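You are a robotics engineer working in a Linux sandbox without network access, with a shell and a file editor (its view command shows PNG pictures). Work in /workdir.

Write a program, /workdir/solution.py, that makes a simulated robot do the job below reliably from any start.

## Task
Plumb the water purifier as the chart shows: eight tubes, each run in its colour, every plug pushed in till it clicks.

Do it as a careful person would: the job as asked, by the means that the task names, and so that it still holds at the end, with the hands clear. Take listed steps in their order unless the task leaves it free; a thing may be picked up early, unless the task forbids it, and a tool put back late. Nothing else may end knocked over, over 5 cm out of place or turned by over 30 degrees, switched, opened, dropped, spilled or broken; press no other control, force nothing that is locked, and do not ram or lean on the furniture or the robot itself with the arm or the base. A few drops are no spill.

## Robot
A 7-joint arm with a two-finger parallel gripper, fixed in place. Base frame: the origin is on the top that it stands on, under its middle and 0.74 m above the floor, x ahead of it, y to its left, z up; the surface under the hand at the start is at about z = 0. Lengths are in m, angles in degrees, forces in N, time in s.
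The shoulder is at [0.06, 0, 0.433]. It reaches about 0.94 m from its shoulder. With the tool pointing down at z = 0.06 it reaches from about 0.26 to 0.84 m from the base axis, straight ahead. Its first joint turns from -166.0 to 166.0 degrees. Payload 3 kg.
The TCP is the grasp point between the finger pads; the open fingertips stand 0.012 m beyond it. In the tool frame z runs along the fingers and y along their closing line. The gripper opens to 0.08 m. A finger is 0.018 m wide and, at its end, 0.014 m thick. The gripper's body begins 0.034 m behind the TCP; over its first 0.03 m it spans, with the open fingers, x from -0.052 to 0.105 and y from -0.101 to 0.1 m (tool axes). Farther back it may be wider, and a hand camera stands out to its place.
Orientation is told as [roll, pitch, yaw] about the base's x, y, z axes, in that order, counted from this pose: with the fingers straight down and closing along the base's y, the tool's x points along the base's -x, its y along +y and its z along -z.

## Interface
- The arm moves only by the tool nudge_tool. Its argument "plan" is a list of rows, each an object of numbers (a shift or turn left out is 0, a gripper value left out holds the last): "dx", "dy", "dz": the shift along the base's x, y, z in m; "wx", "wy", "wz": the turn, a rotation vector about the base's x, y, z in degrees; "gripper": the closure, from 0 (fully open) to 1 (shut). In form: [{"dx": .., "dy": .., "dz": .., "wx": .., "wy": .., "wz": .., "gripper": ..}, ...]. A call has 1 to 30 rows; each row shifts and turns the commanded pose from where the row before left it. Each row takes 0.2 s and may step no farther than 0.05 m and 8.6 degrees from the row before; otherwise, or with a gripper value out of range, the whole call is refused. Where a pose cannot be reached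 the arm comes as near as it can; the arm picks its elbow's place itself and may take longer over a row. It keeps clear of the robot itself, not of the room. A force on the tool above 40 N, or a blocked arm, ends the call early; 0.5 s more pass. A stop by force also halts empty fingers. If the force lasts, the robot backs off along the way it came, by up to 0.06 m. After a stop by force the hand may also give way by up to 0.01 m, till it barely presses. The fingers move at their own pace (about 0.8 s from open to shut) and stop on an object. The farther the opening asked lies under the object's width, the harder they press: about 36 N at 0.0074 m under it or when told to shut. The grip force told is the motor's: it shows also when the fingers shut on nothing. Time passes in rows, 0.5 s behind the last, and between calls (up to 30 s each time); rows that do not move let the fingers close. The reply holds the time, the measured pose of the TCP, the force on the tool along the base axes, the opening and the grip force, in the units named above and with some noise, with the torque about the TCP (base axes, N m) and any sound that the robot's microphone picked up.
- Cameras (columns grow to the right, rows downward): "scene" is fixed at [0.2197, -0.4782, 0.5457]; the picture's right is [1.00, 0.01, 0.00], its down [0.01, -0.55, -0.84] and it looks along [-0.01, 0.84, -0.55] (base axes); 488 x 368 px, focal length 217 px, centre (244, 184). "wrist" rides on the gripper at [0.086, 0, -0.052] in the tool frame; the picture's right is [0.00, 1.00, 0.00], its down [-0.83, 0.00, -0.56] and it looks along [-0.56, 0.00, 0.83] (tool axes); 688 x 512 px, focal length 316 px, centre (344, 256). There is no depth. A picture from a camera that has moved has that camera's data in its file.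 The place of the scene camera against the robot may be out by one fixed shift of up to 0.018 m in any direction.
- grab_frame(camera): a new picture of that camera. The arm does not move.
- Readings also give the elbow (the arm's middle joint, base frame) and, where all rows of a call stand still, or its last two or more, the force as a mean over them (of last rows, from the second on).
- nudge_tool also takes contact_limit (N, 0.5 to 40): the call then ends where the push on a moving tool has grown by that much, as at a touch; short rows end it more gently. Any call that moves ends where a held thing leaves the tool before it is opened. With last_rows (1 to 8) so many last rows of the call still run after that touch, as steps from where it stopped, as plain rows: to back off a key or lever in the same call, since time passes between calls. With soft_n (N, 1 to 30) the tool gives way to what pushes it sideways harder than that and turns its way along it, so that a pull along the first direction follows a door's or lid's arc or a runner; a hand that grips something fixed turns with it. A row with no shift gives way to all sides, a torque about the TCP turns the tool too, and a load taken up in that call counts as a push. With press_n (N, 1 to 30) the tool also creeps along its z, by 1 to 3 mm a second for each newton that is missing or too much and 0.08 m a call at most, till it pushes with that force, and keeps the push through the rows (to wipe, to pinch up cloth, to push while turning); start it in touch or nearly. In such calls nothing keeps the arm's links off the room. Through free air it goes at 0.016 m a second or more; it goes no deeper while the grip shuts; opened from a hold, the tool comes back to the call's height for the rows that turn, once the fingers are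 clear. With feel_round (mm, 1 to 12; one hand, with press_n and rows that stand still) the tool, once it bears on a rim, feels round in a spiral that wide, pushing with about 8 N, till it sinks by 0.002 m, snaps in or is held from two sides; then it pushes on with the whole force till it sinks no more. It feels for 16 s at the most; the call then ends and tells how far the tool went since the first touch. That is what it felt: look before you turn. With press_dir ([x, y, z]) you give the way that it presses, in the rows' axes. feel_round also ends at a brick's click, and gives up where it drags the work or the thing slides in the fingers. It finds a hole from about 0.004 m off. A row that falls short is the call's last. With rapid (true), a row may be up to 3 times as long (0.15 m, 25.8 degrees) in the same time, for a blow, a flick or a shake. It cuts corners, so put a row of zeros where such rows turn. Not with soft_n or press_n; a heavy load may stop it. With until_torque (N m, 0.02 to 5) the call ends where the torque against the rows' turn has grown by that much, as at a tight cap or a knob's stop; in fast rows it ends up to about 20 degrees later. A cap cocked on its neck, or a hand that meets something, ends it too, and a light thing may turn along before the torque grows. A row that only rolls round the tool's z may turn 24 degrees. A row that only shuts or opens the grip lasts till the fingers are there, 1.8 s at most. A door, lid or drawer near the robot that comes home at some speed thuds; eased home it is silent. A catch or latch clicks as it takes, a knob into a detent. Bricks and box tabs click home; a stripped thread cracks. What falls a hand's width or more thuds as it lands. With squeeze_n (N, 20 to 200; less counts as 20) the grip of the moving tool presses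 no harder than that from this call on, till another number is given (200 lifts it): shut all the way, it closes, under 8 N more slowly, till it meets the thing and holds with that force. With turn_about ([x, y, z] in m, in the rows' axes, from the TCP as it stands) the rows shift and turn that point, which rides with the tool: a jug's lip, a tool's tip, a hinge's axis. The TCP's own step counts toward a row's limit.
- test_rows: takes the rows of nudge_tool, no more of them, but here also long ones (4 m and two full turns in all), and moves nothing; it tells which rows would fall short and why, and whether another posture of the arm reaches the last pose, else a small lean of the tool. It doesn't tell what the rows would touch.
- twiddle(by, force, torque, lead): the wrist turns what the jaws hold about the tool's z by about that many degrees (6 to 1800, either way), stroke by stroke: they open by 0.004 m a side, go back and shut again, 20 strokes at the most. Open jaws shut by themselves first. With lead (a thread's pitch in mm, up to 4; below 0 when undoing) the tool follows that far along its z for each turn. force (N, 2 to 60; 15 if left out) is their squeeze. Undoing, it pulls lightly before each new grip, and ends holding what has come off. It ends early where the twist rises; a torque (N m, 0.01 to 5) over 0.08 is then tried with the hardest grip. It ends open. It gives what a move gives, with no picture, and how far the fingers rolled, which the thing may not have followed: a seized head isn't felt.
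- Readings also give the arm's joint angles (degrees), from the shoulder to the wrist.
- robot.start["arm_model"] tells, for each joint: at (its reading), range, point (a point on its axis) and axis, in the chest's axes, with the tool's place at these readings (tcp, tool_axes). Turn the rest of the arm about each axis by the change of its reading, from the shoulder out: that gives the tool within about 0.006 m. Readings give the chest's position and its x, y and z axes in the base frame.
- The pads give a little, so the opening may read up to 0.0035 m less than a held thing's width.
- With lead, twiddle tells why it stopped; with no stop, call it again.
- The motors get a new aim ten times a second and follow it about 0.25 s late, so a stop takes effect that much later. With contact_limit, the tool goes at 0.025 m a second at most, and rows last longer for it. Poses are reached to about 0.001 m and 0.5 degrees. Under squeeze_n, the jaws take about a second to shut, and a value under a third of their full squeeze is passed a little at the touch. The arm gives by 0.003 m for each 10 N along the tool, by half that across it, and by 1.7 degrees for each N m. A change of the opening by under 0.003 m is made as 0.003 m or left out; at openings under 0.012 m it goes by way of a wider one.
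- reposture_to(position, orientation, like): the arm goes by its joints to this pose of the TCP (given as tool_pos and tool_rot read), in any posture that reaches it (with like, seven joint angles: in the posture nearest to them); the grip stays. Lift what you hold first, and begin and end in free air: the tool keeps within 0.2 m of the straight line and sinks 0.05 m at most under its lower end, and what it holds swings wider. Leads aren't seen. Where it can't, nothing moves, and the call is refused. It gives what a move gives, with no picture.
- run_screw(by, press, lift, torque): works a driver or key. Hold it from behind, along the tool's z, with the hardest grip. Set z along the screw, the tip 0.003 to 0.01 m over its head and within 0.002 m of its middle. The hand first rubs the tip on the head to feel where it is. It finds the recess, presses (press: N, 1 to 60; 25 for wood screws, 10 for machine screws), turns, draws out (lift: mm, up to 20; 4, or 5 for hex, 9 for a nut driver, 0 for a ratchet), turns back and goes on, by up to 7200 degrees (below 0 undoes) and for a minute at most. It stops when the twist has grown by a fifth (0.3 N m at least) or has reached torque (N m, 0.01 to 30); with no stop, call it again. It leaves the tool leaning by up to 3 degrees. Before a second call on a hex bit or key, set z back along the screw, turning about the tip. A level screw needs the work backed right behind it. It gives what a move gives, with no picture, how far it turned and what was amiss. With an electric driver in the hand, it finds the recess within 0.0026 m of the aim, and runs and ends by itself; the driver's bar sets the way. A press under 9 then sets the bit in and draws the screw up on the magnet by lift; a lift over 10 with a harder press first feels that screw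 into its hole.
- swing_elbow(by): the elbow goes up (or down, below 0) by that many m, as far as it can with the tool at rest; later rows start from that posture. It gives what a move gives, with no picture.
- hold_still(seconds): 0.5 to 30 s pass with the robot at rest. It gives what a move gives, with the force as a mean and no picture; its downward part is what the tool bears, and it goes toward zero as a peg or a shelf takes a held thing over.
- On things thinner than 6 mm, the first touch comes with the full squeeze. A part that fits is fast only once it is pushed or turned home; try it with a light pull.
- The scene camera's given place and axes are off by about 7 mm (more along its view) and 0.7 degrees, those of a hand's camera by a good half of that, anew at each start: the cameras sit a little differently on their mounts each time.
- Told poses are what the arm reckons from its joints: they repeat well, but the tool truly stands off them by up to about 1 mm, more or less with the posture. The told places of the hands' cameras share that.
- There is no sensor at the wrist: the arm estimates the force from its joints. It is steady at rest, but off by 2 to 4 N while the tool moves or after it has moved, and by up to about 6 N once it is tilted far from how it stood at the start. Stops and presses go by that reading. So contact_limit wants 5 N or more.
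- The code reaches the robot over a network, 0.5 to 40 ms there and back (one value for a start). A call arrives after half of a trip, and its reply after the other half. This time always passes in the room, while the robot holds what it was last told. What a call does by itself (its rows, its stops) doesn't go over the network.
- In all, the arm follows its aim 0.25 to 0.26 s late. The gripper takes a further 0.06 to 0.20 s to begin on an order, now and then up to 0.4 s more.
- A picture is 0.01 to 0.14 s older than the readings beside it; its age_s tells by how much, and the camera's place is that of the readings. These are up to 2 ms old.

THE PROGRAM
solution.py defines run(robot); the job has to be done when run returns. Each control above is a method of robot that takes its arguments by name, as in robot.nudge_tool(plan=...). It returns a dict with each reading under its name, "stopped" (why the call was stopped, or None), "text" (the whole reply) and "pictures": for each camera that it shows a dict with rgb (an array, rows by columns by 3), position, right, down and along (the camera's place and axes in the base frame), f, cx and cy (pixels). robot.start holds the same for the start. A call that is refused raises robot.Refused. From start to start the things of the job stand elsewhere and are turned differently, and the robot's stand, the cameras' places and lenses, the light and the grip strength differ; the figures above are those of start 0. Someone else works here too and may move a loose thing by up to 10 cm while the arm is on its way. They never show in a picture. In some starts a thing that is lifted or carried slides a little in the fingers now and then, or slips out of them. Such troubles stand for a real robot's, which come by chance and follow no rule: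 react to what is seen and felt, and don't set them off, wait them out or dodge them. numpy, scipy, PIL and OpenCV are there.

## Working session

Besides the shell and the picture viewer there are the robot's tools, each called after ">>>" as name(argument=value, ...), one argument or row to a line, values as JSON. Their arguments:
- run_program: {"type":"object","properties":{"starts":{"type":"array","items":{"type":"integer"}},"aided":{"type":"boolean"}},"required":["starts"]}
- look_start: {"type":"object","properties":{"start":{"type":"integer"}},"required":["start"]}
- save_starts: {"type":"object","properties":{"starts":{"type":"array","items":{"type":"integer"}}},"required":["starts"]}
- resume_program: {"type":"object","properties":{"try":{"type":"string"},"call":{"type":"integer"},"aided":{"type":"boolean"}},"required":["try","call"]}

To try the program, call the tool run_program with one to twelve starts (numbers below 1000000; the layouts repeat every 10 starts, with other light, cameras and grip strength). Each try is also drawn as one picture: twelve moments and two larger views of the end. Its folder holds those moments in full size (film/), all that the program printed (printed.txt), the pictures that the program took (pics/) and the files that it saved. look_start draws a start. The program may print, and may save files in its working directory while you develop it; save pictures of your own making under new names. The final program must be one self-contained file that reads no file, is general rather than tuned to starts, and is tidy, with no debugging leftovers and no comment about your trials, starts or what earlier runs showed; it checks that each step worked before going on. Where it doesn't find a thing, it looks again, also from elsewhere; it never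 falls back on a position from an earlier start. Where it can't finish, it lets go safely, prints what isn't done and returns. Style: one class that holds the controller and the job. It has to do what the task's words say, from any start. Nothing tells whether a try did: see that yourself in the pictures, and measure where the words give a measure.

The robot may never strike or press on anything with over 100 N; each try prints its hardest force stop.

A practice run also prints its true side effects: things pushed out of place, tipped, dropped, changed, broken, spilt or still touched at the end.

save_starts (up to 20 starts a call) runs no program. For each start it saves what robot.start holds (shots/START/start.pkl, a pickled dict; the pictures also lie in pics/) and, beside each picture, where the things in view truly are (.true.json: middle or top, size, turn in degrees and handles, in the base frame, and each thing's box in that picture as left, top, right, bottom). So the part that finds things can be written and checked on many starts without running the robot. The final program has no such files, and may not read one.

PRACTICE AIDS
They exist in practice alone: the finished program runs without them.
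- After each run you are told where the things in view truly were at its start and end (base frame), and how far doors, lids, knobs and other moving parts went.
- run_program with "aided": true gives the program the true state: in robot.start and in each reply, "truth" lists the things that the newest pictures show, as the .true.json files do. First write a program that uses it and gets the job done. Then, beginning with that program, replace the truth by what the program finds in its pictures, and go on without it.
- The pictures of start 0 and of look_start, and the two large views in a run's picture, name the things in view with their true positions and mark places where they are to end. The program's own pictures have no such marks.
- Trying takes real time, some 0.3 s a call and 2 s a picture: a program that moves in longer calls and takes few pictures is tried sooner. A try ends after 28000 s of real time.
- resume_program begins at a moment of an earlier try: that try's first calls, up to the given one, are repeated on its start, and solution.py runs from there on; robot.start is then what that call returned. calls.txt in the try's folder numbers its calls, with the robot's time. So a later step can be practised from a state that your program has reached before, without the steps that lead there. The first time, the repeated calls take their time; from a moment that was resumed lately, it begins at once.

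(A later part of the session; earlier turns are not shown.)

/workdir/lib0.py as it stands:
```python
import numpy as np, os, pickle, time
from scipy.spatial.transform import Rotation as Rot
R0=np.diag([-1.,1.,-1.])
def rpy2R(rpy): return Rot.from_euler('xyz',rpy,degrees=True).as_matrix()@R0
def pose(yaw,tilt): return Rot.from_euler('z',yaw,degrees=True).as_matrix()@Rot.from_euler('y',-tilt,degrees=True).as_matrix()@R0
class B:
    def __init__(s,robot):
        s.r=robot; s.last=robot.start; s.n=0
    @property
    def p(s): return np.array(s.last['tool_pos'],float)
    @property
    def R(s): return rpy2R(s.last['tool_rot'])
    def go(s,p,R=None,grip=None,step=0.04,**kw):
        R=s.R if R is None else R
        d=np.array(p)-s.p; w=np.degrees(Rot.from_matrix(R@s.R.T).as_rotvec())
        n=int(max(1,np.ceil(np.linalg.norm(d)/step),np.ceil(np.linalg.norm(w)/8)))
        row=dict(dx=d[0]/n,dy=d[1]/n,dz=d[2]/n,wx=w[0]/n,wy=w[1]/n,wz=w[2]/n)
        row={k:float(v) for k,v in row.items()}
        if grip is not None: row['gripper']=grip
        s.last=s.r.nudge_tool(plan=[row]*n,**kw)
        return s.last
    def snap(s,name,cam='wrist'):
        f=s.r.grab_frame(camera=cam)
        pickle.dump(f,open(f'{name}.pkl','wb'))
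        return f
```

View /workdir/v/a.png

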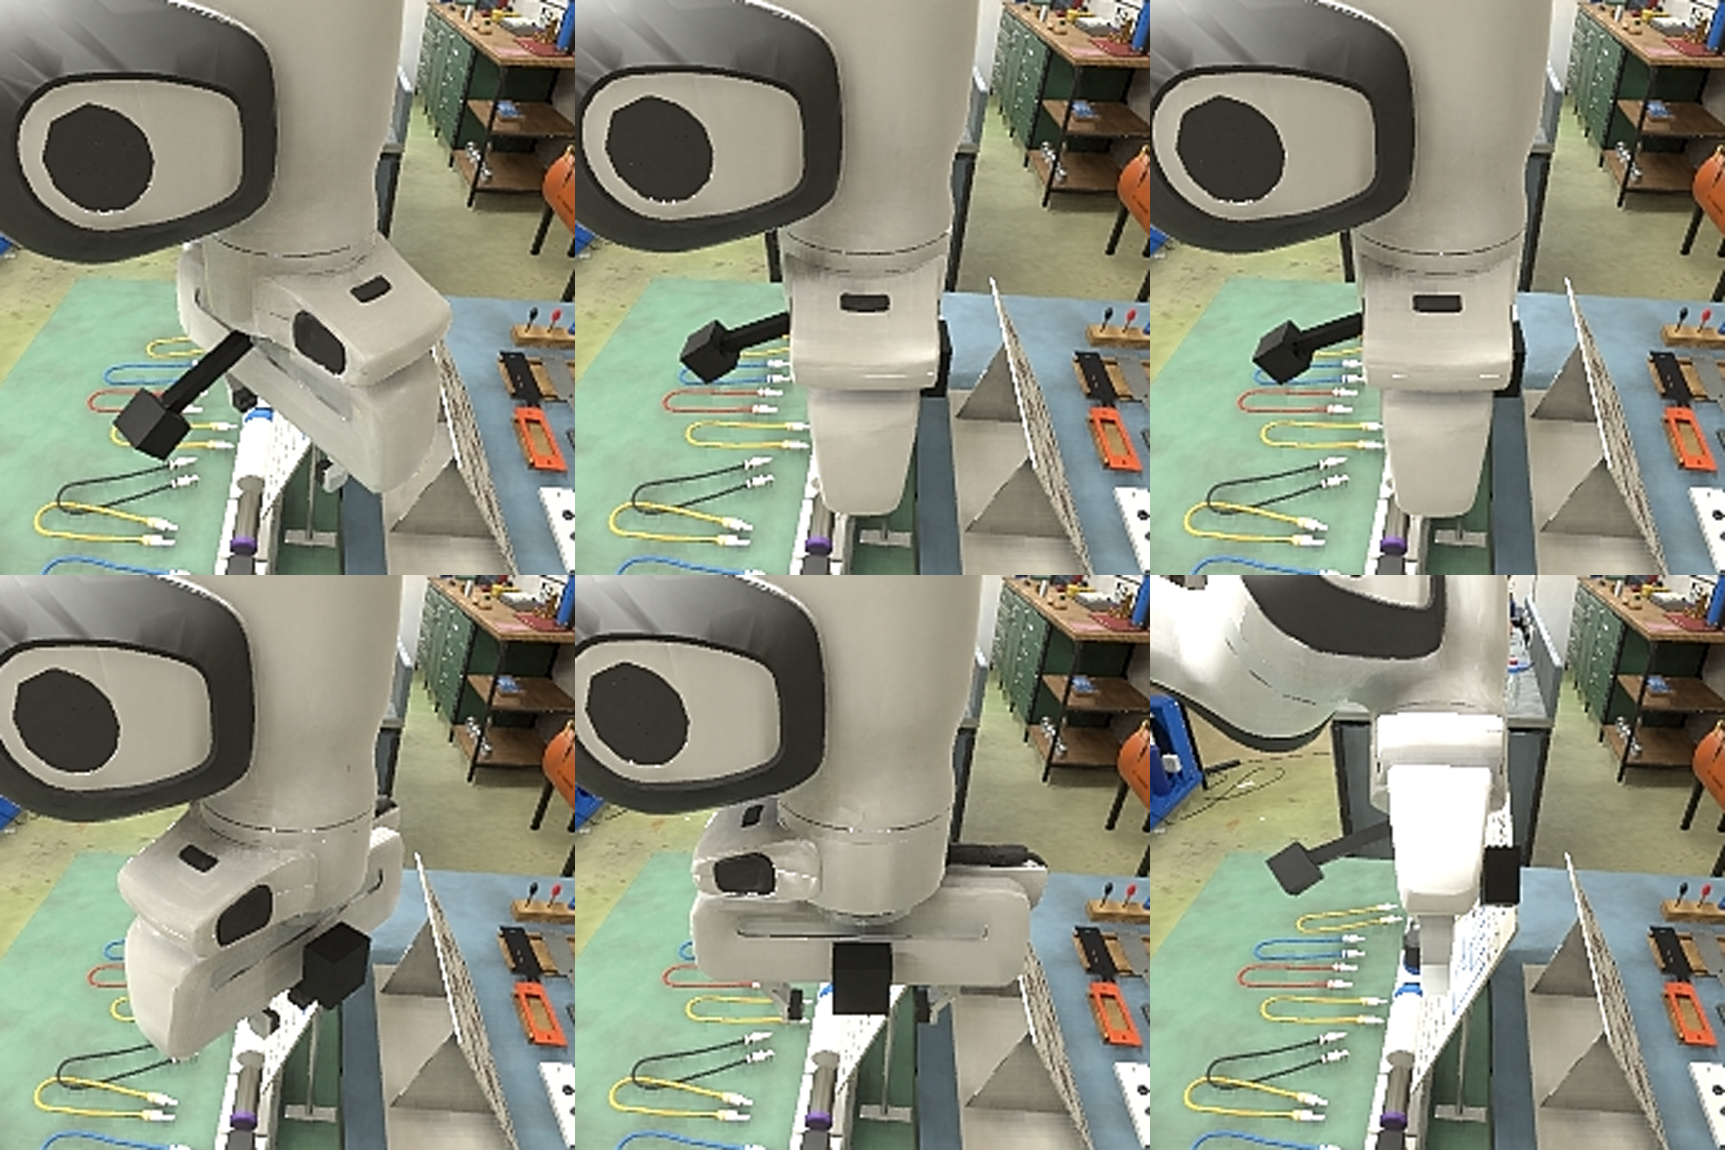

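View /workdir/v/b.png

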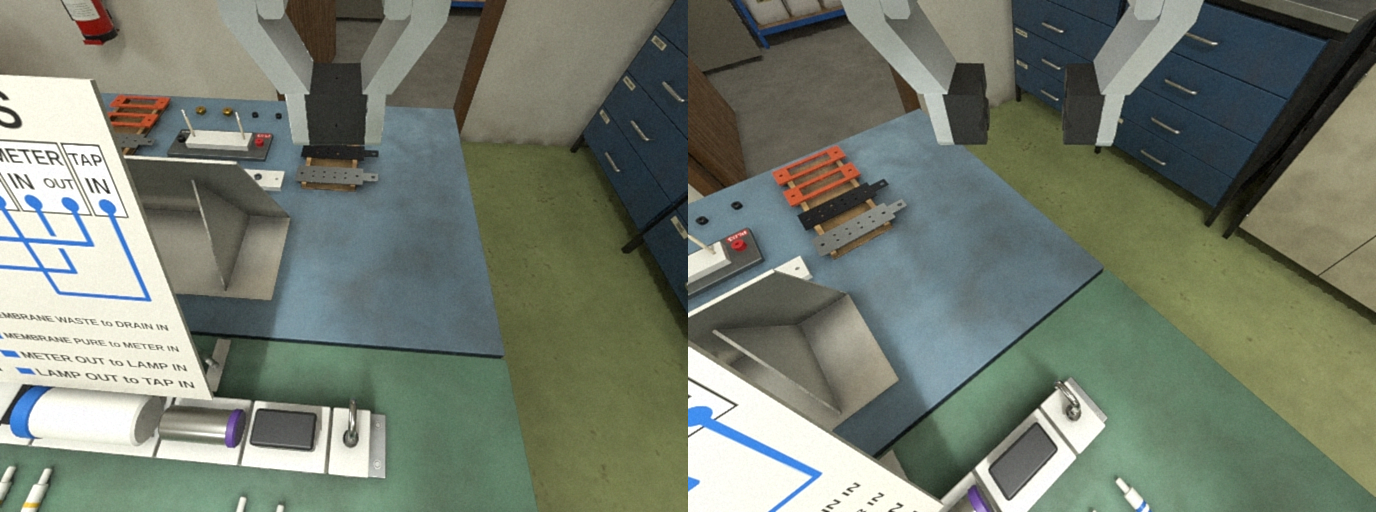

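```bash
cd /workdir; cat > kin.py <<'EOF'
import numpy as np, pickle
from scipy.spatial.transform import Rotation as Rot
from lib0 import *
class Kin:
    def __init__(s,st):
        m=st['arm_model']; c=np.array(st['chest position']); A=np.array(st['chest axes']).T
        s.at=np.array(m['at']); s.rng=np.array(m['range'])
        s.pt=np.array(m['point'])@A.T+c; s.ax=np.array(m['axis'])@A.T
        s.ax/=np.linalg.norm(s.ax,axis=1)[:,None]
        s.tcp=A@np.array(m['tcp'])+c; s.Rt=A@np.array(m['tool_axes']).T
    def fk(s,q):
        R=np.eye(3); t=np.zeros(3); P=[];X=[]
        for i in range(7):
            p=R@s.pt[i]+t; a=R@s.ax[i]; P.append(p); X.append(a)
            Q=Rot.from_rotvec(a*np.radians(q[i]-s.at[i])).as_matrix()
            R=Q@R; t=Q@(t-p)+p
        return R@s.tcp+t,R@s.Rt,np.array(P),np.array(X)
    def ik(s,p,R,q0,fix=None,it=100):
        q=np.array(q0,float); free=[i for i in range(7) if i!=fix]
        for _ in range(it):
            t,Q,P,X=s.fk(q)
            e=np.r_[p-t,0.3*Rot.from_matrix(R@Q.T).as_rotvec()]
            if np.linalg.norm(e)<1e-5: break
            J=np.vstack([np.cross(X,t-P).T,0.3*X.T])[:,free]
            dq=np.degrees(J.T@np.linalg.solve(J@J.T+1e-4*np.eye(6),e))
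            dq*=min(1,15/np.abs(dq).max())
            q[free]+=dq; q=np.clip(q,s.rng[:,0],s.rng[:,1])
        return q,np.linalg.norm(e)
if __name__=='__main__':
    np.set_printoptions(precision=3,suppress=True,linewidth=200)
    k=Kin(pickle.load(open('shots/9/start.pkl','rb')))
    for q in ([13.7,-11.2,31.3,155.6,-78.5,22.3,118.1],[-73.7,40.1,47.5,157.4,-134.4,28.1,98.7],[-8.1,73.0,64.5,122.2,-104.0,65.6,116.9]):
        print(k.fk(q)[0],k.fk(q)[2][3])
    for tilt in (20,27):
      for x,z in((0.30,0.015),(0.35,0.015),(0.38,0.045)):
        for y in (-0.25,-0.1,0,0.1,0.2,0.3,0.4,0.5):
            az=np.degrees(np.arctan2(y,x-0.06))
            q,e=k.ik(np.array([x,y,z]),pose(0,tilt),[az,30,0,140,0,20,az],fix=2)
            print(tilt,x,y,np.round(q),round(e,4), k.fk(q)[2][4])
EOF
python3 kin.py
```

```text
[0.38 0.3  0.3 ] [0.058 0.044 0.757]
[0.361 0.001 0.091] [ 0.188 -0.219  0.639]
[0.361 0.45  0.09 ] [0.38  0.03  0.491]
20 0.3 -0.25 [ -45.   40.    0.  139.  134.   20. -179.] 0.0 [ 0.312 -0.248  0.24 ]
20 0.3 -0.1 [-35.  56.   0. 168. -13. -33. -27.] 0.1807 [ 0.145 -0.06   0.207]
20 0.3 0 [ -0.  57.   0. 172.  -0. -33.  -0.] 0.2379 [0.133 0.    0.222]
20 0.3 0.1 [ 35.  56.   0. 168.  13. -33.  27.] 0.181 [0.145 0.06  0.207]
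20 0.3 0.2 [  39.   39.    0.  144. -145.   22.  119.] 0.3422 [0.312 0.207 0.24 ]
20 0.3 0.3 [  49.   41.    0.  135. -121.   18.  119.] 0.2646 [0.311 0.285 0.239]
20 0.3 0.4 [ 56.  45.   0. 125. -95.  17. 119.] 0.1585 [0.301 0.355 0.236]
20 0.3 0.5 [ 63.  50.   0. 113. -68.  19. 119.] 0.0506 [0.281 0.431 0.228]
20 0.35 -0.25 [ -38.   41.    0.  134.  133.   17. -171.] 0.0 [ 0.361 -0.236  0.239]
20 0.35 -0.1 [-28.  53.   0. 161. -11. -33. -19.] 0.1315 [ 0.195 -0.07   0.193]
20 0.35 0 [ -0.  54.   0. 165.  -0. -33.  -0.] 0.1704 [0.187 0.    0.2  ]
20 0.35 0.1 [ 28.  53.   0. 161.  11. -33.  19.] 0.1317 [0.195 0.07  0.193]
20 0.35 0.2 [  33.   40.    0.  138. -144.   19.  119.] 0.3029 [0.362 0.196 0.24 ]
20 0.35 0.3 [  42.   43.    0.  130. -120.   15.  119.] 0.2227 [0.358 0.273 0.238]
20 0.35 0.4 [ 51.  46.   0. 121. -93.  15. 119.] 0.1187 [0.344 0.346 0.233]
20 0.35 0.5 [ 58.  52.   0. 110. -66.  19. 119.] 0.0146 [0.323 0.425 0.225]
20 0.38 -0.25 [ -34.   37.    0.  135.  127.   14. -160.] 0.0 [ 0.387 -0.22   0.268]
20 0.38 -0.1 [-25.  46.   0. 161. -11. -33. -15.] 0.0839 [ 0.226 -0.076  0.215]
20 0.38 0 [ -0.  46.   0. 164.  -0. -33.  -0.] 0.1153 [0.221 0.    0.219]
20 0.38 0.1 [ 25.  46.   0. 161.  11. -33.  15.] 0.084 [0.226 0.076 0.215]
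20 0.38 0.2 [  29.   36.    0.  138. -139.   15.  119.] 0.2518 [0.391 0.181 0.269]
20 0.38 0.3 [  39.   39.    0.  131. -113.   13.  119.] 0.1657 [0.382 0.257 0.266]
20 0.38 0.4 [ 48.  43.   0. 123. -86.  15. 119.] 0.067 [0.364 0.335 0.26 ]
20 0.38 0.5 [ 56.  48.   0. 111. -61.  19. 114.] 0.0 [0.343 0.42  0.252]
27 0.3 -0.25 [ -48.   39.    0.  142.  133.   28. -182.] 0.0 [ 0.284 -0.253  0.239]
27 0.3 -0.1 [-42.  59.   0. 169. -19. -33. -32.] 0.2429 [ 0.12  -0.054  0.208]
27 0.3 0 [ -0.  60.   0. 174.  -0. -33.  -0.] 0.3105 [0.112 0.    0.227]
27 0.3 0.1 [ 42.  59.   0. 169.  19. -33.  32.] 0.2433 [0.12  0.054 0.208]
27 0.3 0.2 [  43.   38.    0.  147. -143.   31.  119.] 0.3554 [0.284 0.211 0.239]
27 0.3 0.3 [  52.   41.    0.  137. -123.   25.  119.] 0.2923 [0.285 0.293 0.239]
27 0.3 0.4 [  59.   44.    0.  126. -101.   23.  119.] 0.204 [0.279 0.367 0.237]
27 0.3 0.5 [ 65.  50.   0. 112. -78.  25. 119.] 0.109 [0.266 0.443 0.23 ]
27 0.35 -0.25 [ -42.   41.    0.  137.  135.   25. -176.] 0.0 [ 0.334 -0.244  0.239]
27 0.35 -0.1 [-32.  56.   0. 163. -15. -33. -22.] 0.2027 [ 0.168 -0.067  0.191]
27 0.35 0 [ -0.  57.   0. 168.  -0. -33.  -0.] 0.2541 [0.157 0.    0.206]
27 0.35 0.1 [ 32.  56.   0. 163.  15. -33.  22.] 0.2029 [0.168 0.067 0.191]
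27 0.35 0.2 [  36.   39.    0.  141. -145.   28.  119.] 0.3243 [0.335 0.202 0.24 ]
27 0.35 0.3 [  46.   42.    0.  132. -124.   23.  119.] 0.2622 [0.334 0.284 0.239]
27 0.35 0.4 [  54.   46.    0.  122. -101.   22.  119.] 0.1753 [0.326 0.36  0.235]
27 0.35 0.5 [ 60.  52.   0. 109. -78.  24. 119.] 0.0814 [0.311 0.437 0.228]
27 0.38 -0.25 [ -38.   36.    0.  137.  132.   22. -168.] 0.0 [ 0.363 -0.232  0.269]
27 0.38 -0.1 [-28.  49.   0. 163. -15. -33. -17.] 0.159 [ 0.2   -0.074  0.208]
27 0.38 0 [ -0.  50.   0. 167.  -0. -33.  -0.] 0.1991 [0.192 0.    0.217]
27 0.38 0.1 [ 28.  49.   0. 163.  15. -33.  17.] 0.1592 [0.2   0.074 0.208]
27 0.38 0.2 [  32.   35.    0.  141. -142.   23.  119.] 0.2872 [0.365 0.191 0.269]
27 0.38 0.3 [  42.   38.    0.  132. -120.   21.  119.] 0.2203 [0.361 0.272 0.267]
27 0.38 0.4 [ 50.  42.   0. 122. -97.  21. 119.] 0.1352 [0.35  0.35  0.262]
27 0.38 0.5 [ 58.  49.   0. 110. -75.  23. 119.] 0.047 [0.334 0.431 0.254]
```

```bash
cd /workdir; ls -la --time-style=full-iso runs/003_start9 | head -20; cat lib0.py > solution.py; cat >> solution.py <<'EOF'
def brief(r,tag=''):
    t=[l for l in r['text'].split('\n') if not l.startswith(('chest','elbow','joints allow'))]
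    print(tag,' | '.join(t), 'RT %.1f'%(time.time()-T0))
T0=time.time()
def run(robot):
    b=B(robot)
    yaw=-14; u=np.array([np.cos(np.radians(yaw)),np.sin(np.radians(yaw)),0]); tilt=22
    c=np.array([0.349,0.267,0.0075])
    g=c-0.011*u; g[2]=0.0155
    R=pose(yaw,tilt)
    brief(b.go(g+[0,0,0.12],R,grip=0.6),'hover'); b.snap('p0')
    brief(b.go(g+[0,0,0.04],R),'hover2'); b.snap('p1')
    brief(b.go(g,R,step=0.01),'down'); b.snap('p2')
    brief(b.go(g,R,grip=1.0),'shut'); brief(robot.hold_still(seconds=0.5)); b.snap('p3')
    brief(b.go(g+[0,0,0.03],R,step=0.01),'up'); b.snap('p4')
    R=pose(0,tilt)
    port=np.array([0.402,0.378,0.0377])
    brief(b.go(port+[-0.055,0,0.008],R,step=0.015),'pre'); b.snap('p5');b.snap('s5','scene')
    brief(b.go(port+[-0.038,0,0.008],R,step=0.005),'pre2'); b.snap('p6')
EOF
```

```text
total 11608
drwxr-xr-x 4 agent agent    4096 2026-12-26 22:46:43.346319093 +0000 .
drwxr-xr-x 5 agent agent    4096 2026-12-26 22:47:41.074321203 +0000 ..
-rw-r--r-- 1 agent agent 1059802 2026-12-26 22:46:32.796720339 +0000 a0.pkl
-rw-r--r-- 1 agent agent 1059694 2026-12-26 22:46:33.603731381 +0000 a1.pkl
-rw-r--r-- 1 agent agent 1059871 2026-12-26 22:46:34.425604482 +0000 b0.pkl
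-rw-r--r-- 1 agent agent 1059871 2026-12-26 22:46:35.250162753 +0000 b1.pkl
-rw-r--r-- 1 agent agent 1059871 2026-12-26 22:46:35.966528560 +0000 b2.pkl
-rw-r--r-- 1 agent agent 1059940 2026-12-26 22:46:36.748947494 +0000 b3.pkl
-rw-r--r-- 1 agent agent 1059817 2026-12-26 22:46:37.526161027 +0000 b4.pkl
-rw-r--r-- 1 agent agent 1059940 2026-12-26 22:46:38.336135039 +0000 c0.pkl
-rw-r--r-- 1 agent agent 1059871 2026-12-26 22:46:39.218350247 +0000 c1.pkl
-rw-r--r-- 1 agent agent 1059940 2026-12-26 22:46:39.903410126 +0000 c2.pkl
-rw-r--r-- 1 agent agent     420 1970-01-01 00:00:00.000000000 +0000 calls.txt
drwxr-xr-x 2 agent agent    4096 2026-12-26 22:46:43.338319093 +0000 film
-rw-r--r-- 1 agent agent 1243639 1970-01-01 00:00:00.000000000 +0000 film.png
drwxr-xr-x 2 agent agent    4096 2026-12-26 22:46:39.891396456 +0000 pics
-rw-r--r-- 1 agent agent    7106 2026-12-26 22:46:39.903410126 +0000 printed.txt
-rw-r--r-- 1 agent agent    2020 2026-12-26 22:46:31.438633430 +0000 solution.py
```

>>> run_program(
  starts=[9],
)

```text
start 9: the program ran to its end; ended at 12 s after 16 calls; force stops 0; side effects: ro red tube a is still touched; picture: runs/005_start9/film.png
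truly, at the start (base frame, m): red tube middle [0.227, 0.272, 0.004]; stem plug middle [0.349, 0.267, 0.008], turned -104.0 degrees; stem plug middle [0.338, 0.22, 0.008], turned -104.0 degrees; yellow tube middle [0.235, 0.516, 0.004]; stem plug middle [0.357, 0.526, 0.008], turned -97.0 degrees; stem plug middle [0.352, 0.478, 0.008], turned -97.0 degrees; yellow tube middle [0.218, 0.162, 0.004]; stem plug middle [0.339, 0.18, 0.008], turned -93.0 degrees; stem plug middle [0.337, 0.132, 0.008], turned -93.0 degrees; yellow tube middle [0.233, -0.023, 0.004]; stem plug middle [0.355, -0.019, 0.008], turned -100.0 degrees; stem plug middle [0.347, -0.066, 0.008], turned -100.0 degrees; black tube middle [0.23, 0.072, 0.004]; stem plug middle [0.352, 0.09, 0.008], turned -93.0 degrees; stem plug middle [0.349, 0.042, 0.008], turned -93.0 degrees; blue tube middle [0.229, 0.398, 0.004]
truly, at the end (base frame, m): red tube middle [0.245, 0.333, 0.013]; stem plug middle [0.374, 0.378, 0.038], turned -90.0 degrees; stem plug middle [0.352, 0.478, 0.008], turned -97.0 degrees; yellow tube middle [0.218, 0.162, 0.004]; yellow tube middle [0.233, -0.023, 0.004]; stem plug middle [0.355, -0.019, 0.008], turned -100.0 degrees; stem plug middle [0.347, -0.066, 0.008], turned -100.0 degrees; black tube middle [0.23, 0.072, 0.004]; blue tube middle [0.229, 0.398, 0.004]; stem plug middle [0.349, 0.427, 0.008], turned -88.0 degrees; stem plug middle [0.35, 0.379, 0.008], turned -88.0 degrees; blue tube middle [0.132, -0.183, 0.004]; stem plug middle [0.254, -0.182, 0.008], turned -101.0 degrees; stem plug middle [0.245, -0.229, 0.008], turned -100.0 degrees; blue tube middle [0.218, -0.147, 0.004]; stem plug middle [0.317, -0.121, 0.008], turned -59.0 degrees
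hover t: 2.9 | tool_pos: [0.338, 0.2696, 0.1353] | tool_rot: [0.0, -21.8, -14.0] | force: [0.3, 0.3, 1.1] | wrist_torque: [0.11, -0.1, -0.19] | grip_width: 0.0319 | finger_force: 0.2 | joint angles: [101.7, 29.8, -55.1, 156.2, -50.0, -5.5, 116.6] RT 0.5
hover2 t: 3.9 | tool_pos: [0.3389, 0.2699, 0.0552] | tool_rot: [-0.1, -22.3, -14.1] | force: [0.0, 0.3, 1.0] | wrist_torque: [0.11, -0.14, -0.1] | grip_width: 0.0319 | finger_force: 0.0 | joint angles: [96.2, 48.6, -42.5, 151.5, -29.2, -17.6, 108.6] RT 1.4
down t: 5.4 | tool_pos: [0.3391, 0.2693, 0.0159] | tool_rot: [0.0, -21.7, -14.2] | force: [0.6, -1.1, 1.8] | wrist_torque: [0.23, -0.05, -0.12] | grip_width: 0.0319 | finger_force: 0.0 | joint angles: [91.2, 54.6, -34.7, 148.2, -17.3, -20.5, 100.5] RT 2.2
shut t: 6.7 | tool_pos: [0.3373, 0.2694, 0.016] | tool_rot: [-0.1, -22.2, -13.6] | force: [-0.2, 0.1, 1.9] | wrist_torque: [0.09, -0.08, -0.2] | grip_width: 0.0138 | finger_force: 28.2 | joint angles: [92.2, 55.1, -35.0, 148.4, -16.9, -21.0, 100.5] RT 3.2
 t: 7.7 | tool_pos: [0.3373, 0.2695, 0.016] | tool_rot: [0.0, -22.2, -13.6] | force: [-0.3, 0.2, 1.9] | mean force: [-0.3, 0.1, 1.87] | wrist_torque: [0.09, -0.08, -0.21] | grip_width: 0.0137 | finger_force: 28.6 | joint angles: [92.2, 55.1, -35.0, 148.4, -16.9, -21.0, 100.5] RT 3.4
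up t: 8.9 | tool_pos: [0.3383, 0.2702, 0.0454] | tool_rot: [0.1, -22.2, -14.1] | force: [0.2, 1.1, 0.7] | wrist_torque: [0.14, 0.02, -0.34] | grip_width: 0.0137 | finger_force: 28.0 | joint angles: [93.7, 49.1, -37.5, 151.6, -17.4, -18.2, 98.6] RT 4.4
pre t: 11.1 | tool_pos: [0.3479, 0.3781, 0.0447] | tool_rot: [0.1, -21.9, -0.2] | force: [0.1, 0.3, 0.7] | wrist_torque: [0.05, -0.18, -0.23] | grip_width: 0.0137 | finger_force: 27.7 | joint angles: [91.5, 48.7, -33.2, 138.2, -20.9, -10.5, 90.9] RT 6.0
pre2 t: 12.4 | tool_pos: [0.363, 0.3782, 0.0458] | tool_rot: [0.1, -21.9, -0.2] | force: [-0.3, 1.4, 0.8] | wrist_torque: [-0.03, -0.13, -0.24] | grip_width: 0.0137 | finger_force: 27.9 | joint angles: [88.8, 48.7, -32.7, 136.8, -21.6, -10.2, 89.5] RT 7.7
```

```bash
cd /workdir; cat > mont.py <<'EOF'
import sys,pickle,cv2,numpy as np,glob
def load(run,n):
    run=glob.glob(f'runs/{run}*')[0]
    f=pickle.load(open(f'{run}/{n}.pkl','rb'))['pictures']
    if 'wrist' in f: return np.ascontiguousarray(f['wrist']['rgb'][::-1,::-1,::-1])
    return cv2.resize(f['scene']['rgb'][...,::-1],(688,512))
def mont(ims,cols=3):
    while len(ims)%cols: ims.append(np.zeros_like(ims[0]))
    return np.vstack([np.hstack(ims[i:i+cols]) for i in range(0,len(ims),cols)])
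if __name__=='__main__':
    ims=[load(sys.argv[1],n) for n in sys.argv[2:]]
    cv2.imwrite('v/a.png',mont(ims,3 if len(ims)>4 else 2 if len(ims)>1 else 1))
EOF
python3 mont.py 005 p0 p1 p3 p4 p5 p6
```

```text
(no output)
```

View /workdir/v/a.png

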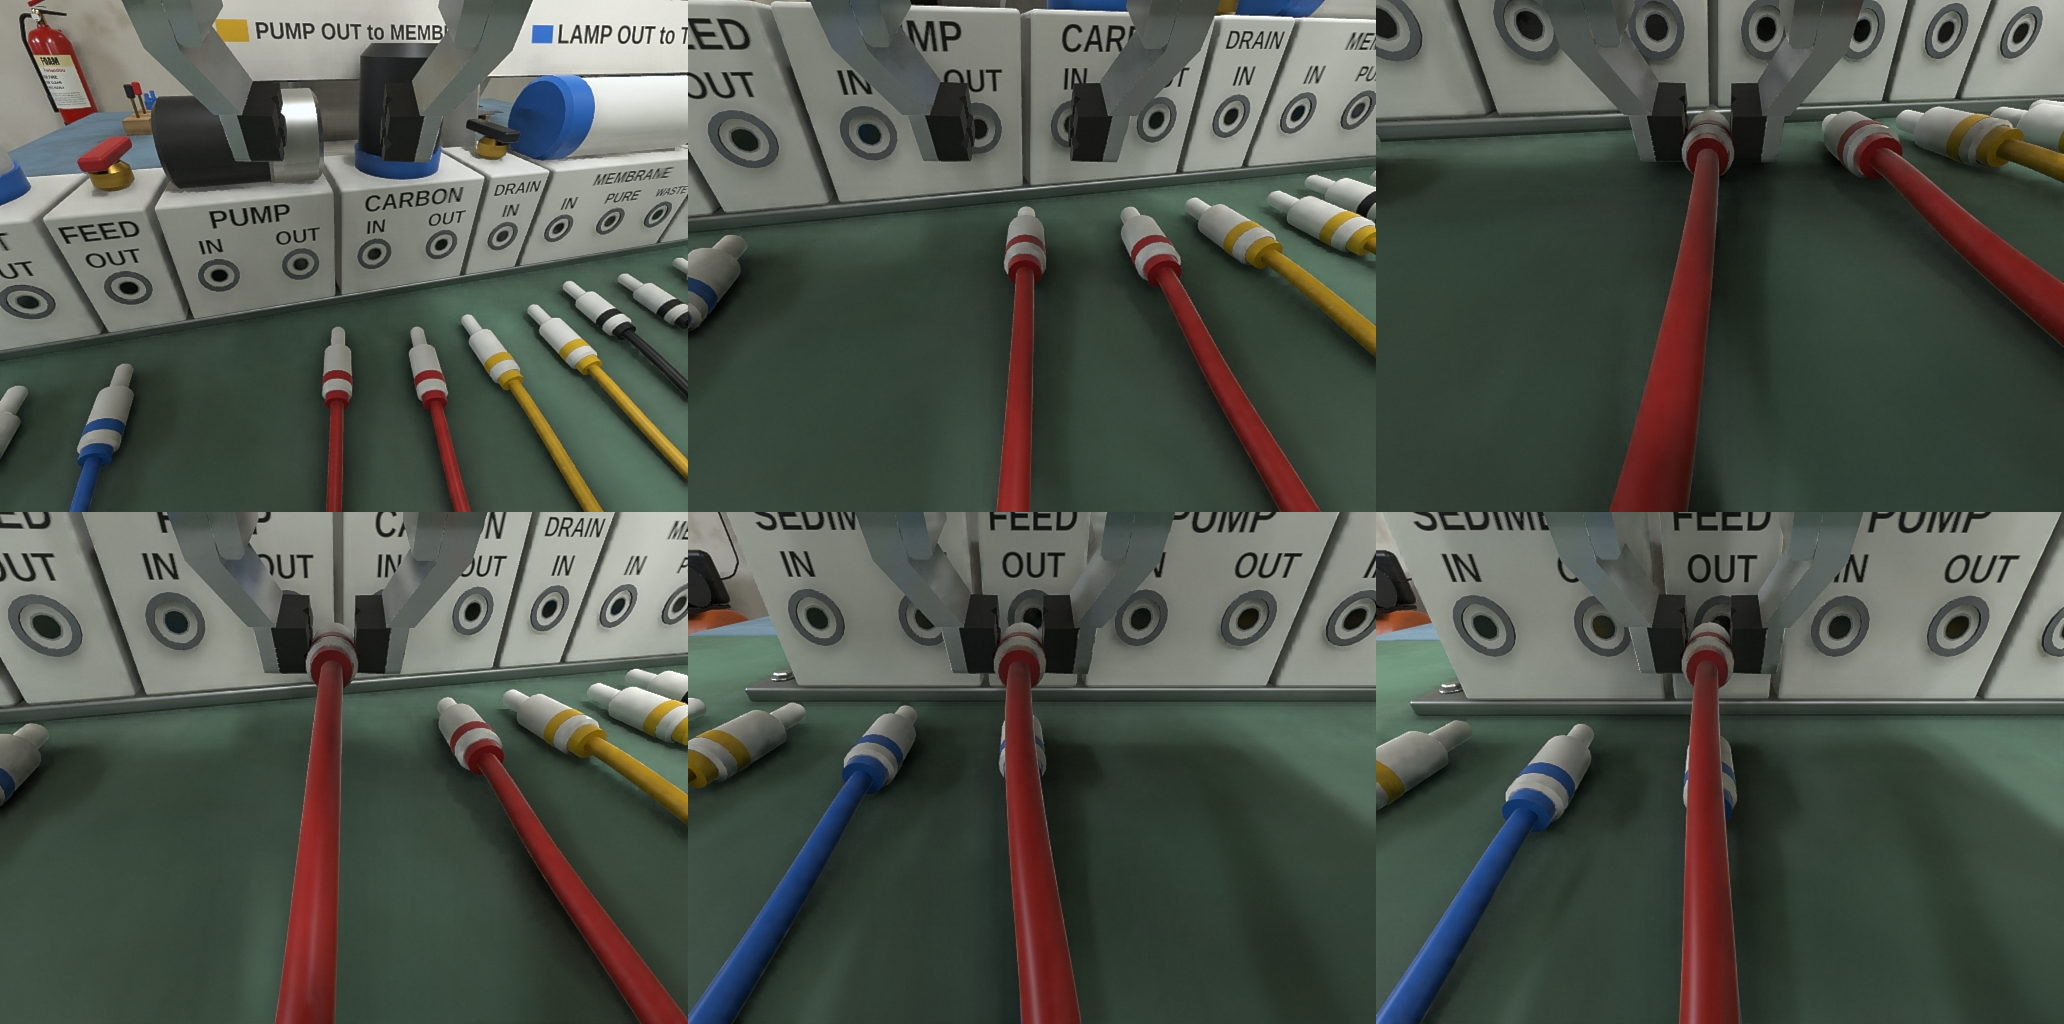

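```bash
cd /workdir; cat >> lib0.py <<'EOF'
def brief(r,tag=''):
    t=[l for l in r['text'].split('\n') if not l.startswith(('chest','elbow','joints allow'))]
    print(tag,' | '.join(t), 'RT %.1f'%(time.time()-T0))
    return r
T0=time.time()
EOF
cat lib0.py > solution.py; cat >> solution.py <<'EOF'
def run(robot):
    b=B(robot)
    N=lambda rows,tag='',**k: brief(robot.nudge_tool(plan=rows,**k),tag)
    N([{}],'zero'); N([{}],'zero'); N([{},{},{},{}],'zero4')
    for i in range(4): N([{'dy':-0.0005}],'dy-.5')
    for i in range(2): N([{'dy':-0.001}],'dy-1')
    for i in range(2): N([{'dz':0.0005}],'dz+.5')
    for i in range(2): N([{'dz':-0.0005}],'dz-.5')
    b.snap('p0')
    for i in range(14):
        r=N([{'dx':0.002}],'dx2')
        if i%4==3: b.snap(f'q{i}')
        if r['stopped'] or abs(r['force'][0])>30: break
    b.snap('p1'); b.snap('s1','scene')
EOF
```

```text
(no output)
```

>>> resume_program(
  try="005_start9",
  call=16,
)

```text
start 9: the program ran to its end; ended at 31 s after 29 calls; force stops 0; side effects: ro red tube a is still touched; picture: runs/006_start9/film.png
truly, at the start (base frame, m): red tube middle [0.227, 0.272, 0.004]; stem plug middle [0.349, 0.267, 0.008], turned -104.0 degrees; stem plug middle [0.338, 0.22, 0.008], turned -104.0 degrees; yellow tube middle [0.235, 0.516, 0.004]; stem plug middle [0.357, 0.526, 0.008], turned -97.0 degrees; stem plug middle [0.352, 0.478, 0.008], turned -97.0 degrees; yellow tube middle [0.218, 0.162, 0.004]; stem plug middle [0.339, 0.18, 0.008], turned -93.0 degrees; stem plug middle [0.337, 0.132, 0.008], turned -93.0 degrees; yellow tube middle [0.233, -0.023, 0.004]; stem plug middle [0.355, -0.019, 0.008], turned -100.0 degrees; stem plug middle [0.347, -0.066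, 0.008], turned -100.0 degrees; black tube middle [0.23, 0.072, 0.004]; stem plug middle [0.352, 0.09, 0.008], turned -93.0 degrees; stem plug middle [0.349, 0.042, 0.008], turned -93.0 degrees; blue tube middle [0.229, 0.398, 0.004]
truly, at the end (base frame, m): red tube middle [0.248, 0.333, 0.014]; stem plug middle [0.378, 0.374, 0.038], turned -90.0 degrees; stem plug middle [0.352, 0.478, 0.008], turned -97.0 degrees; yellow tube middle [0.218, 0.162, 0.004]; yellow tube middle [0.233, -0.023, 0.004]; stem plug middle [0.355, -0.019, 0.008], turned -100.0 degrees; stem plug middle [0.347, -0.066, 0.008], turned -100.0 degrees; black tube middle [0.23, 0.072, 0.004]; blue tube middle [0.229, 0.398, 0.004]; stem plug middle [0.349, 0.427, 0.008], turned -88.0 degrees; stem plug middle [0.35, 0.379, 0.008], turned -88.0 degrees; blue tube middle [0.132, -0.183, 0.004]; stem plug middle [0.254, -0.182, 0.008], turned -101.0 degrees; stem plug middle [0.245, -0.229, 0.008], turned -100.0 degrees; blue tube middle [0.218, -0.147, 0.004]; stem plug middle [0.317, -0.121, 0.008], turned -59.0 degrees
 [0.1, -22.0, 0.3] | force: [-0.5, 0.7, 0.4] | wrist_torque: [0.04, -0.18, -0.21] | grip_width: 0.0137 | finger_force: 28.1 | joint angles: [88.3, 48.9, -32.9, 137.1, -22.0, -11.0, 88.8] RT 9.6
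dx2 t: 24.9 | tool_pos: [0.3672, 0.3742, 0.0456] | tool_rot: [0.0, -21.8, 0.4] | force: [-5.5, -0.8, 0.6] | wrist_torque: [0.13, -0.13, -0.22] | grip_width: 0.0137 | finger_force: 27.4 | joint angles: [87.9, 48.8, -32.7, 137.0, -22.1, -10.7, 88.6] RT 9.9
dx2 t: 25.7 | tool_pos: [0.3672, 0.3741, 0.0458] | tool_rot: [0.0, -21.6, 0.5] | force: [-9.6, 0.3, -0.7] | wrist_torque: [0.16, -0.02, -0.16] | grip_width: 0.0137 | finger_force: 27.9 | joint angles: [87.5, 48.6, -32.4, 137.0, -22.3, -10.8, 88.4] RT 10.1
dx2 t: 26.5 | tool_pos: [0.3672, 0.3742, 0.0458] | tool_rot: [-0.1, -21.6, 0.6] | force: [-15.8, -2.3, 2.6] | wrist_torque: [0.16, -0.08, -0.23] | grip_width: 0.0137 | finger_force: 28.3 | joint angles: [87.5, 48.6, -32.4, 136.9, -22.3, -10.6, 88.4] RT 10.9
dx2 t: 27.2 | tool_pos: [0.3673, 0.3742, 0.0458] | tool_rot: [-0.1, -21.5, 0.7] | force: [-21.0, -2.8, 3.4] | wrist_torque: [0.15, -0.05, -0.23] | grip_width: 0.0137 | finger_force: 28.4 | joint angles: [87.3, 48.4, -32.2, 136.9, -22.4, -10.5, 88.2] RT 11.2
dx2 t: 27.9 | tool_pos: [0.3676, 0.374, 0.0457] | tool_rot: [-0.1, -21.3, 0.8] | force: [-26.3, -4.5, 4.7] | wrist_torque: [0.09, 0.0, -0.32] | grip_width: 0.0138 | finger_force: 28.0 | joint angles: [86.9, 48.3, -32.1, 136.9, -22.6, -10.5, 88.0] RT 11.7
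dx2 t: 28.7 | tool_pos: [0.3693, 0.3738, 0.0458] | tool_rot: [-0.2, -21.1, 0.7] | force: [-25.1, -1.7, -0.9] | wrist_torque: [0.08, 0.14, -0.06] | grip_width: 0.0137 | finger_force: 28.2 | joint angles: [86.2, 48.1, -31.6, 136.6, -22.8, -10.0, 87.8] RT 12.0
dx2 t: 29.5 | tool_pos: [0.3714, 0.374, 0.0458] | tool_rot: [-0.3, -21.1, 0.7] | force: [-27.2, -2.7, 2.5] | wrist_torque: [0.04, 0.04, -0.17] | grip_width: 0.0136 | finger_force: 27.5 | joint angles: [85.8, 48.1, -31.5, 136.4, -22.9, -9.9, 87.6] RT 13.0
dx2 t: 30.2 | tool_pos: [0.3726, 0.3742, 0.0456] | tool_rot: [-0.3, -21.1, 0.7] | force: [-27.6, -2.7, 4.2] | wrist_torque: [0.02, 0.08, -0.15] | grip_width: 0.0137 | finger_force: 27.6 | joint angles: [85.6, 48.2, -31.5, 136.2, -22.9, -9.9, 87.5] RT 13.3
dx2 t: 30.9 | tool_pos: [0.3728, 0.3736, 0.0458] | tool_rot: [-0.3, -20.9, 0.8] | force: [-30.9, -2.3, 3.5] | wrist_torque: [0.0, 0.17, -0.16] | grip_width: 0.0137 | finger_force: 27.8 | joint angles: [85.3, 48.0, -31.3, 136.2, -23.1, -9.8, 87.3] RT 13.7
```

```bash
cd /workdir; cut -c1-150 runs/006_start9/printed.txt | head -22; python3 mont.py 006 p0 q3 p1 s1
```

```text
zero t: 13.2 | tool_pos: [0.3633, 0.378, 0.0457] | tool_rot: [0.1, -22.0, 0.3] | force: [0.2, 1.9, 1.4] | mean force: [-0.17, 1.51, 1.03] | wrist_torq
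zero t: 14.0 | tool_pos: [0.3633, 0.3779, 0.0456] | tool_rot: [0.1, -22.0, 0.3] | force: [0.2, 1.9, 1.4] | mean force: [0.16, 1.85, 1.44] | wrist_torq
zero4 t: 15.3 | tool_pos: [0.3632, 0.3779, 0.0456] | tool_rot: [0.1, -22.0, 0.3] | force: [0.2, 1.8, 1.4] | mean force: [0.17, 1.84, 1.44] | wrist_tor
dy-.5 t: 16.1 | tool_pos: [0.3633, 0.378, 0.0456] | tool_rot: [0.1, -22.0, 0.3] | force: [0.2, 1.8, 1.5] | wrist_torque: [-0.1, -0.05, -0.32] | grip_w
dy-.5 t: 16.8 | tool_pos: [0.3631, 0.3768, 0.0457] | tool_rot: [0.1, -22.0, 0.3] | force: [0.6, 1.3, 0.6] | wrist_torque: [0.01, -0.02, -0.26] | grip_
dy-.5 t: 17.5 | tool_pos: [0.3631, 0.3768, 0.0457] | tool_rot: [0.1, -22.0, 0.3] | force: [0.6, 1.3, 0.5] | wrist_torque: [0.0, -0.02, -0.25] | grip_w
dy-.5 t: 18.3 | tool_pos: [0.3638, 0.3758, 0.0465] | tool_rot: [0.1, -22.0, 0.3] | force: [0.9, 1.3, 0.8] | wrist_torque: [0.07, -0.01, -0.34] | grip_
dy-1 t: 19.0 | tool_pos: [0.3637, 0.3748, 0.0465] | tool_rot: [0.1, -22.0, 0.3] | force: [0.3, 1.0, 1.0] | wrist_torque: [0.1, -0.02, -0.34] | grip_wi
dy-1 t: 19.7 | tool_pos: [0.3635, 0.3739, 0.0463] | tool_rot: [0.1, -22.0, 0.3] | force: [0.1, 0.9, 0.7] | wrist_torque: [0.05, -0.04, -0.29] | grip_w
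dz+.5 t: 20.5 | tool_pos: [0.3635, 0.374, 0.0463] | tool_rot: [0.1, -22.0, 0.3] | force: [0.1, 0.9, 0.7] | wrist_torque: [0.06, -0.04, -0.29] | grip_w
dz+.5 t: 21.2 | tool_pos: [0.3635, 0.3739, 0.0472] | tool_rot: [0.1, -22.0, 0.3] | force: [-0.2, 0.7, 0.2] | wrist_torque: [0.07, -0.09, -0.27] | grip
dz-.5 t: 21.9 | tool_pos: [0.3635, 0.3739, 0.0472] | tool_rot: [0.1, -22.0, 0.3] | force: [-0.2, 0.7, 0.2] | wrist_torque: [0.08, -0.09, -0.27] | grip
dz-.5 t: 22.7 | tool_pos: [0.3636, 0.3739, 0.0462] | tool_rot: [0.1, -22.0, 0.3] | force: [-0.4, 1.7, 1.0] | wrist_torque: [-0.07, -0.04, -0.29] | gri
dx2 t: 23.5 | tool_pos: [0.3651, 0.3738, 0.0461] | tool_rot: [0.1, -22.0, 0.3] | force: [-0.4, 2.1, 0.7] | wrist_torque: [-0.06, -0.08, -0.25] | grip_
dx2 t: 24.2 | tool_pos: [0.3672, 0.3738, 0.046] | tool_rot: [0.1, -22.0, 0.3] | force: [-0.5, 0.7, 0.4] | wrist_torque: [0.04, -0.18, -0.21] | grip_wi
dx2 t: 24.9 | tool_pos: [0.3672, 0.3742, 0.0456] | tool_rot: [0.0, -21.8, 0.4] | force: [-5.5, -0.8, 0.6] | wrist_torque: [0.13, -0.13, -0.22] | grip_
dx2 t: 25.7 | tool_pos: [0.3672, 0.3741, 0.0458] | tool_rot: [0.0, -21.6, 0.5] | force: [-9.6, 0.3, -0.7] | wrist_torque: [0.16, -0.02, -0.16] | grip_
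dx2 t: 26.5 | tool_pos: [0.3672, 0.3742, 0.0458] | tool_rot: [-0.1, -21.6, 0.6] | force: [-15.8, -2.3, 2.6] | wrist_torque: [0.16, -0.08, -0.23] | gri
dx2 t: 27.2 | tool_pos: [0.3673, 0.3742, 0.0458] | tool_rot: [-0.1, -21.5, 0.7] | force: [-21.0, -2.8, 3.4] | wrist_torque: [0.15, -0.05, -0.23] | gri
dx2 t: 27.9 | tool_pos: [0.3676, 0.374, 0.0457] | tool_rot: [-0.1, -21.3, 0.8] | force: [-26.3, -4.5, 4.7] | wrist_torque: [0.09, 0.0, -0.32] | grip_w
dx2 t: 28.7 | tool_pos: [0.3693, 0.3738, 0.0458] | tool_rot: [-0.2, -21.1, 0.7] | force: [-25.1, -1.7, -0.9] | wrist_torque: [0.08, 0.14, -0.06] | gri
dx2 t: 29.5 | tool_pos: [0.3714, 0.374, 0.0458] | tool_rot: [-0.3, -21.1, 0.7] | force: [-27.2, -2.7, 2.5] | wrist_torque: [0.04, 0.04, -0.17] | grip_
```

View /workdir/v/a.png

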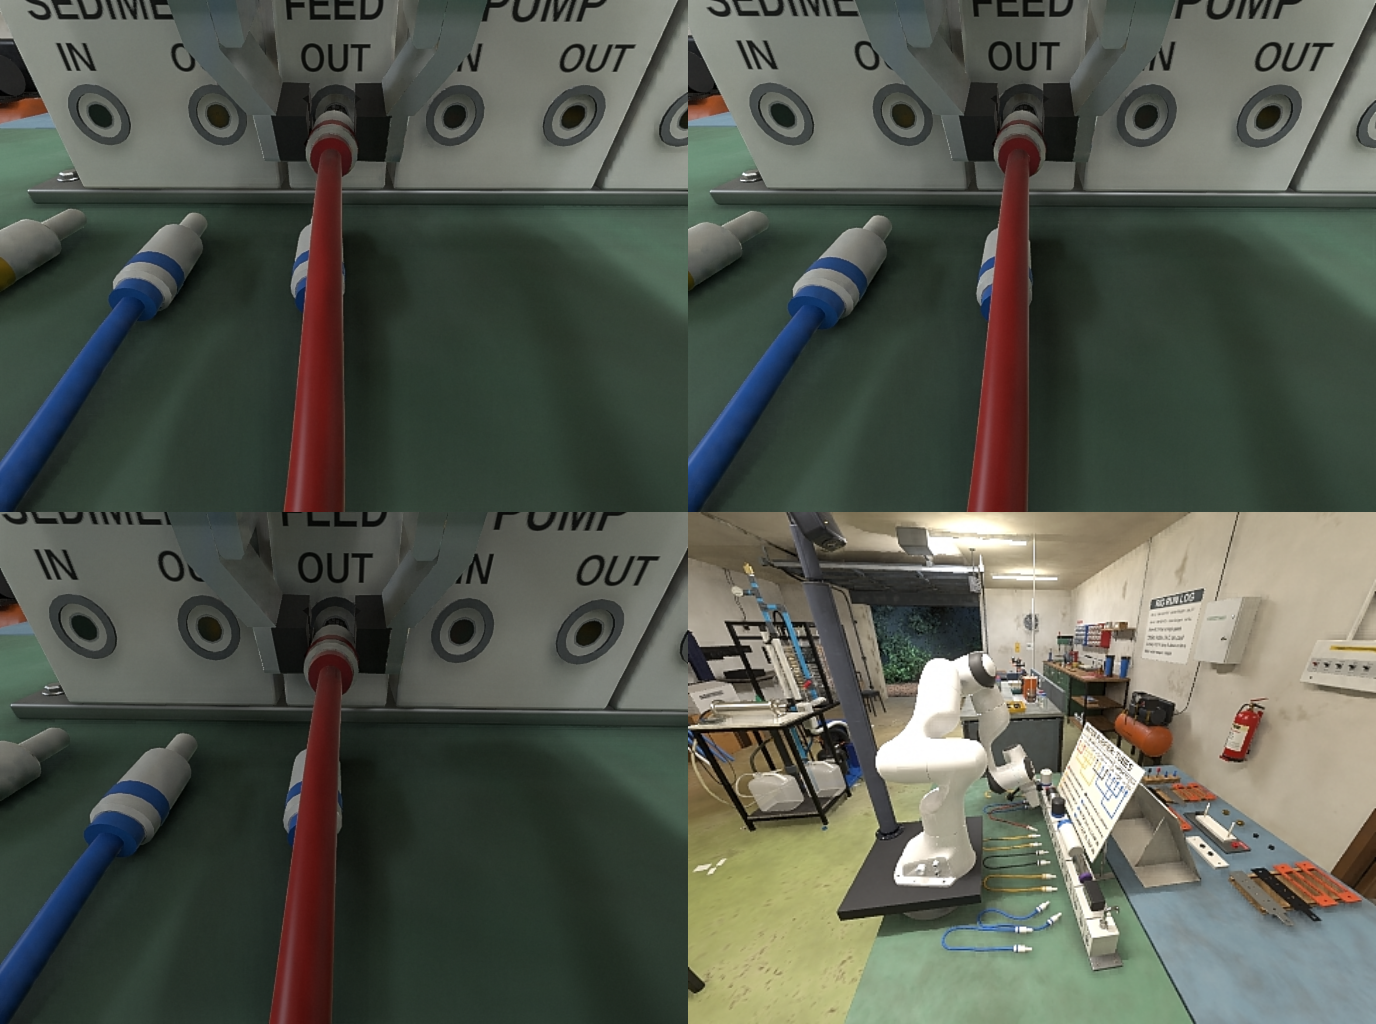

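```bash
cd /workdir; python3 - <<'EOF'
import pickle,cv2,numpy as np
f=pickle.load(open('runs/006_start9/p1.pkl','rb'))['pictures']['wrist']
im=f['rgb'][::-1,::-1,::-1]
a=cv2.resize(im[60:200,270:510],None,fx=6,fy=6,interpolation=cv2.INTER_CUBIC)
f=pickle.load(open('runs/005_start9/p1.pkl','rb'))['pictures']['wrist']
im=f['rgb'][::-1,::-1,::-1]
b=cv2.resize(im[180:320,290:530],None,fx=6,fy=6,interpolation=cv2.INTER_CUBIC)
cv2.imwrite('v/a.png',np.clip(np.vstack([a,b])*1.6,0,255).astype(np.uint8))
EOF
```

```text
(no output)
```

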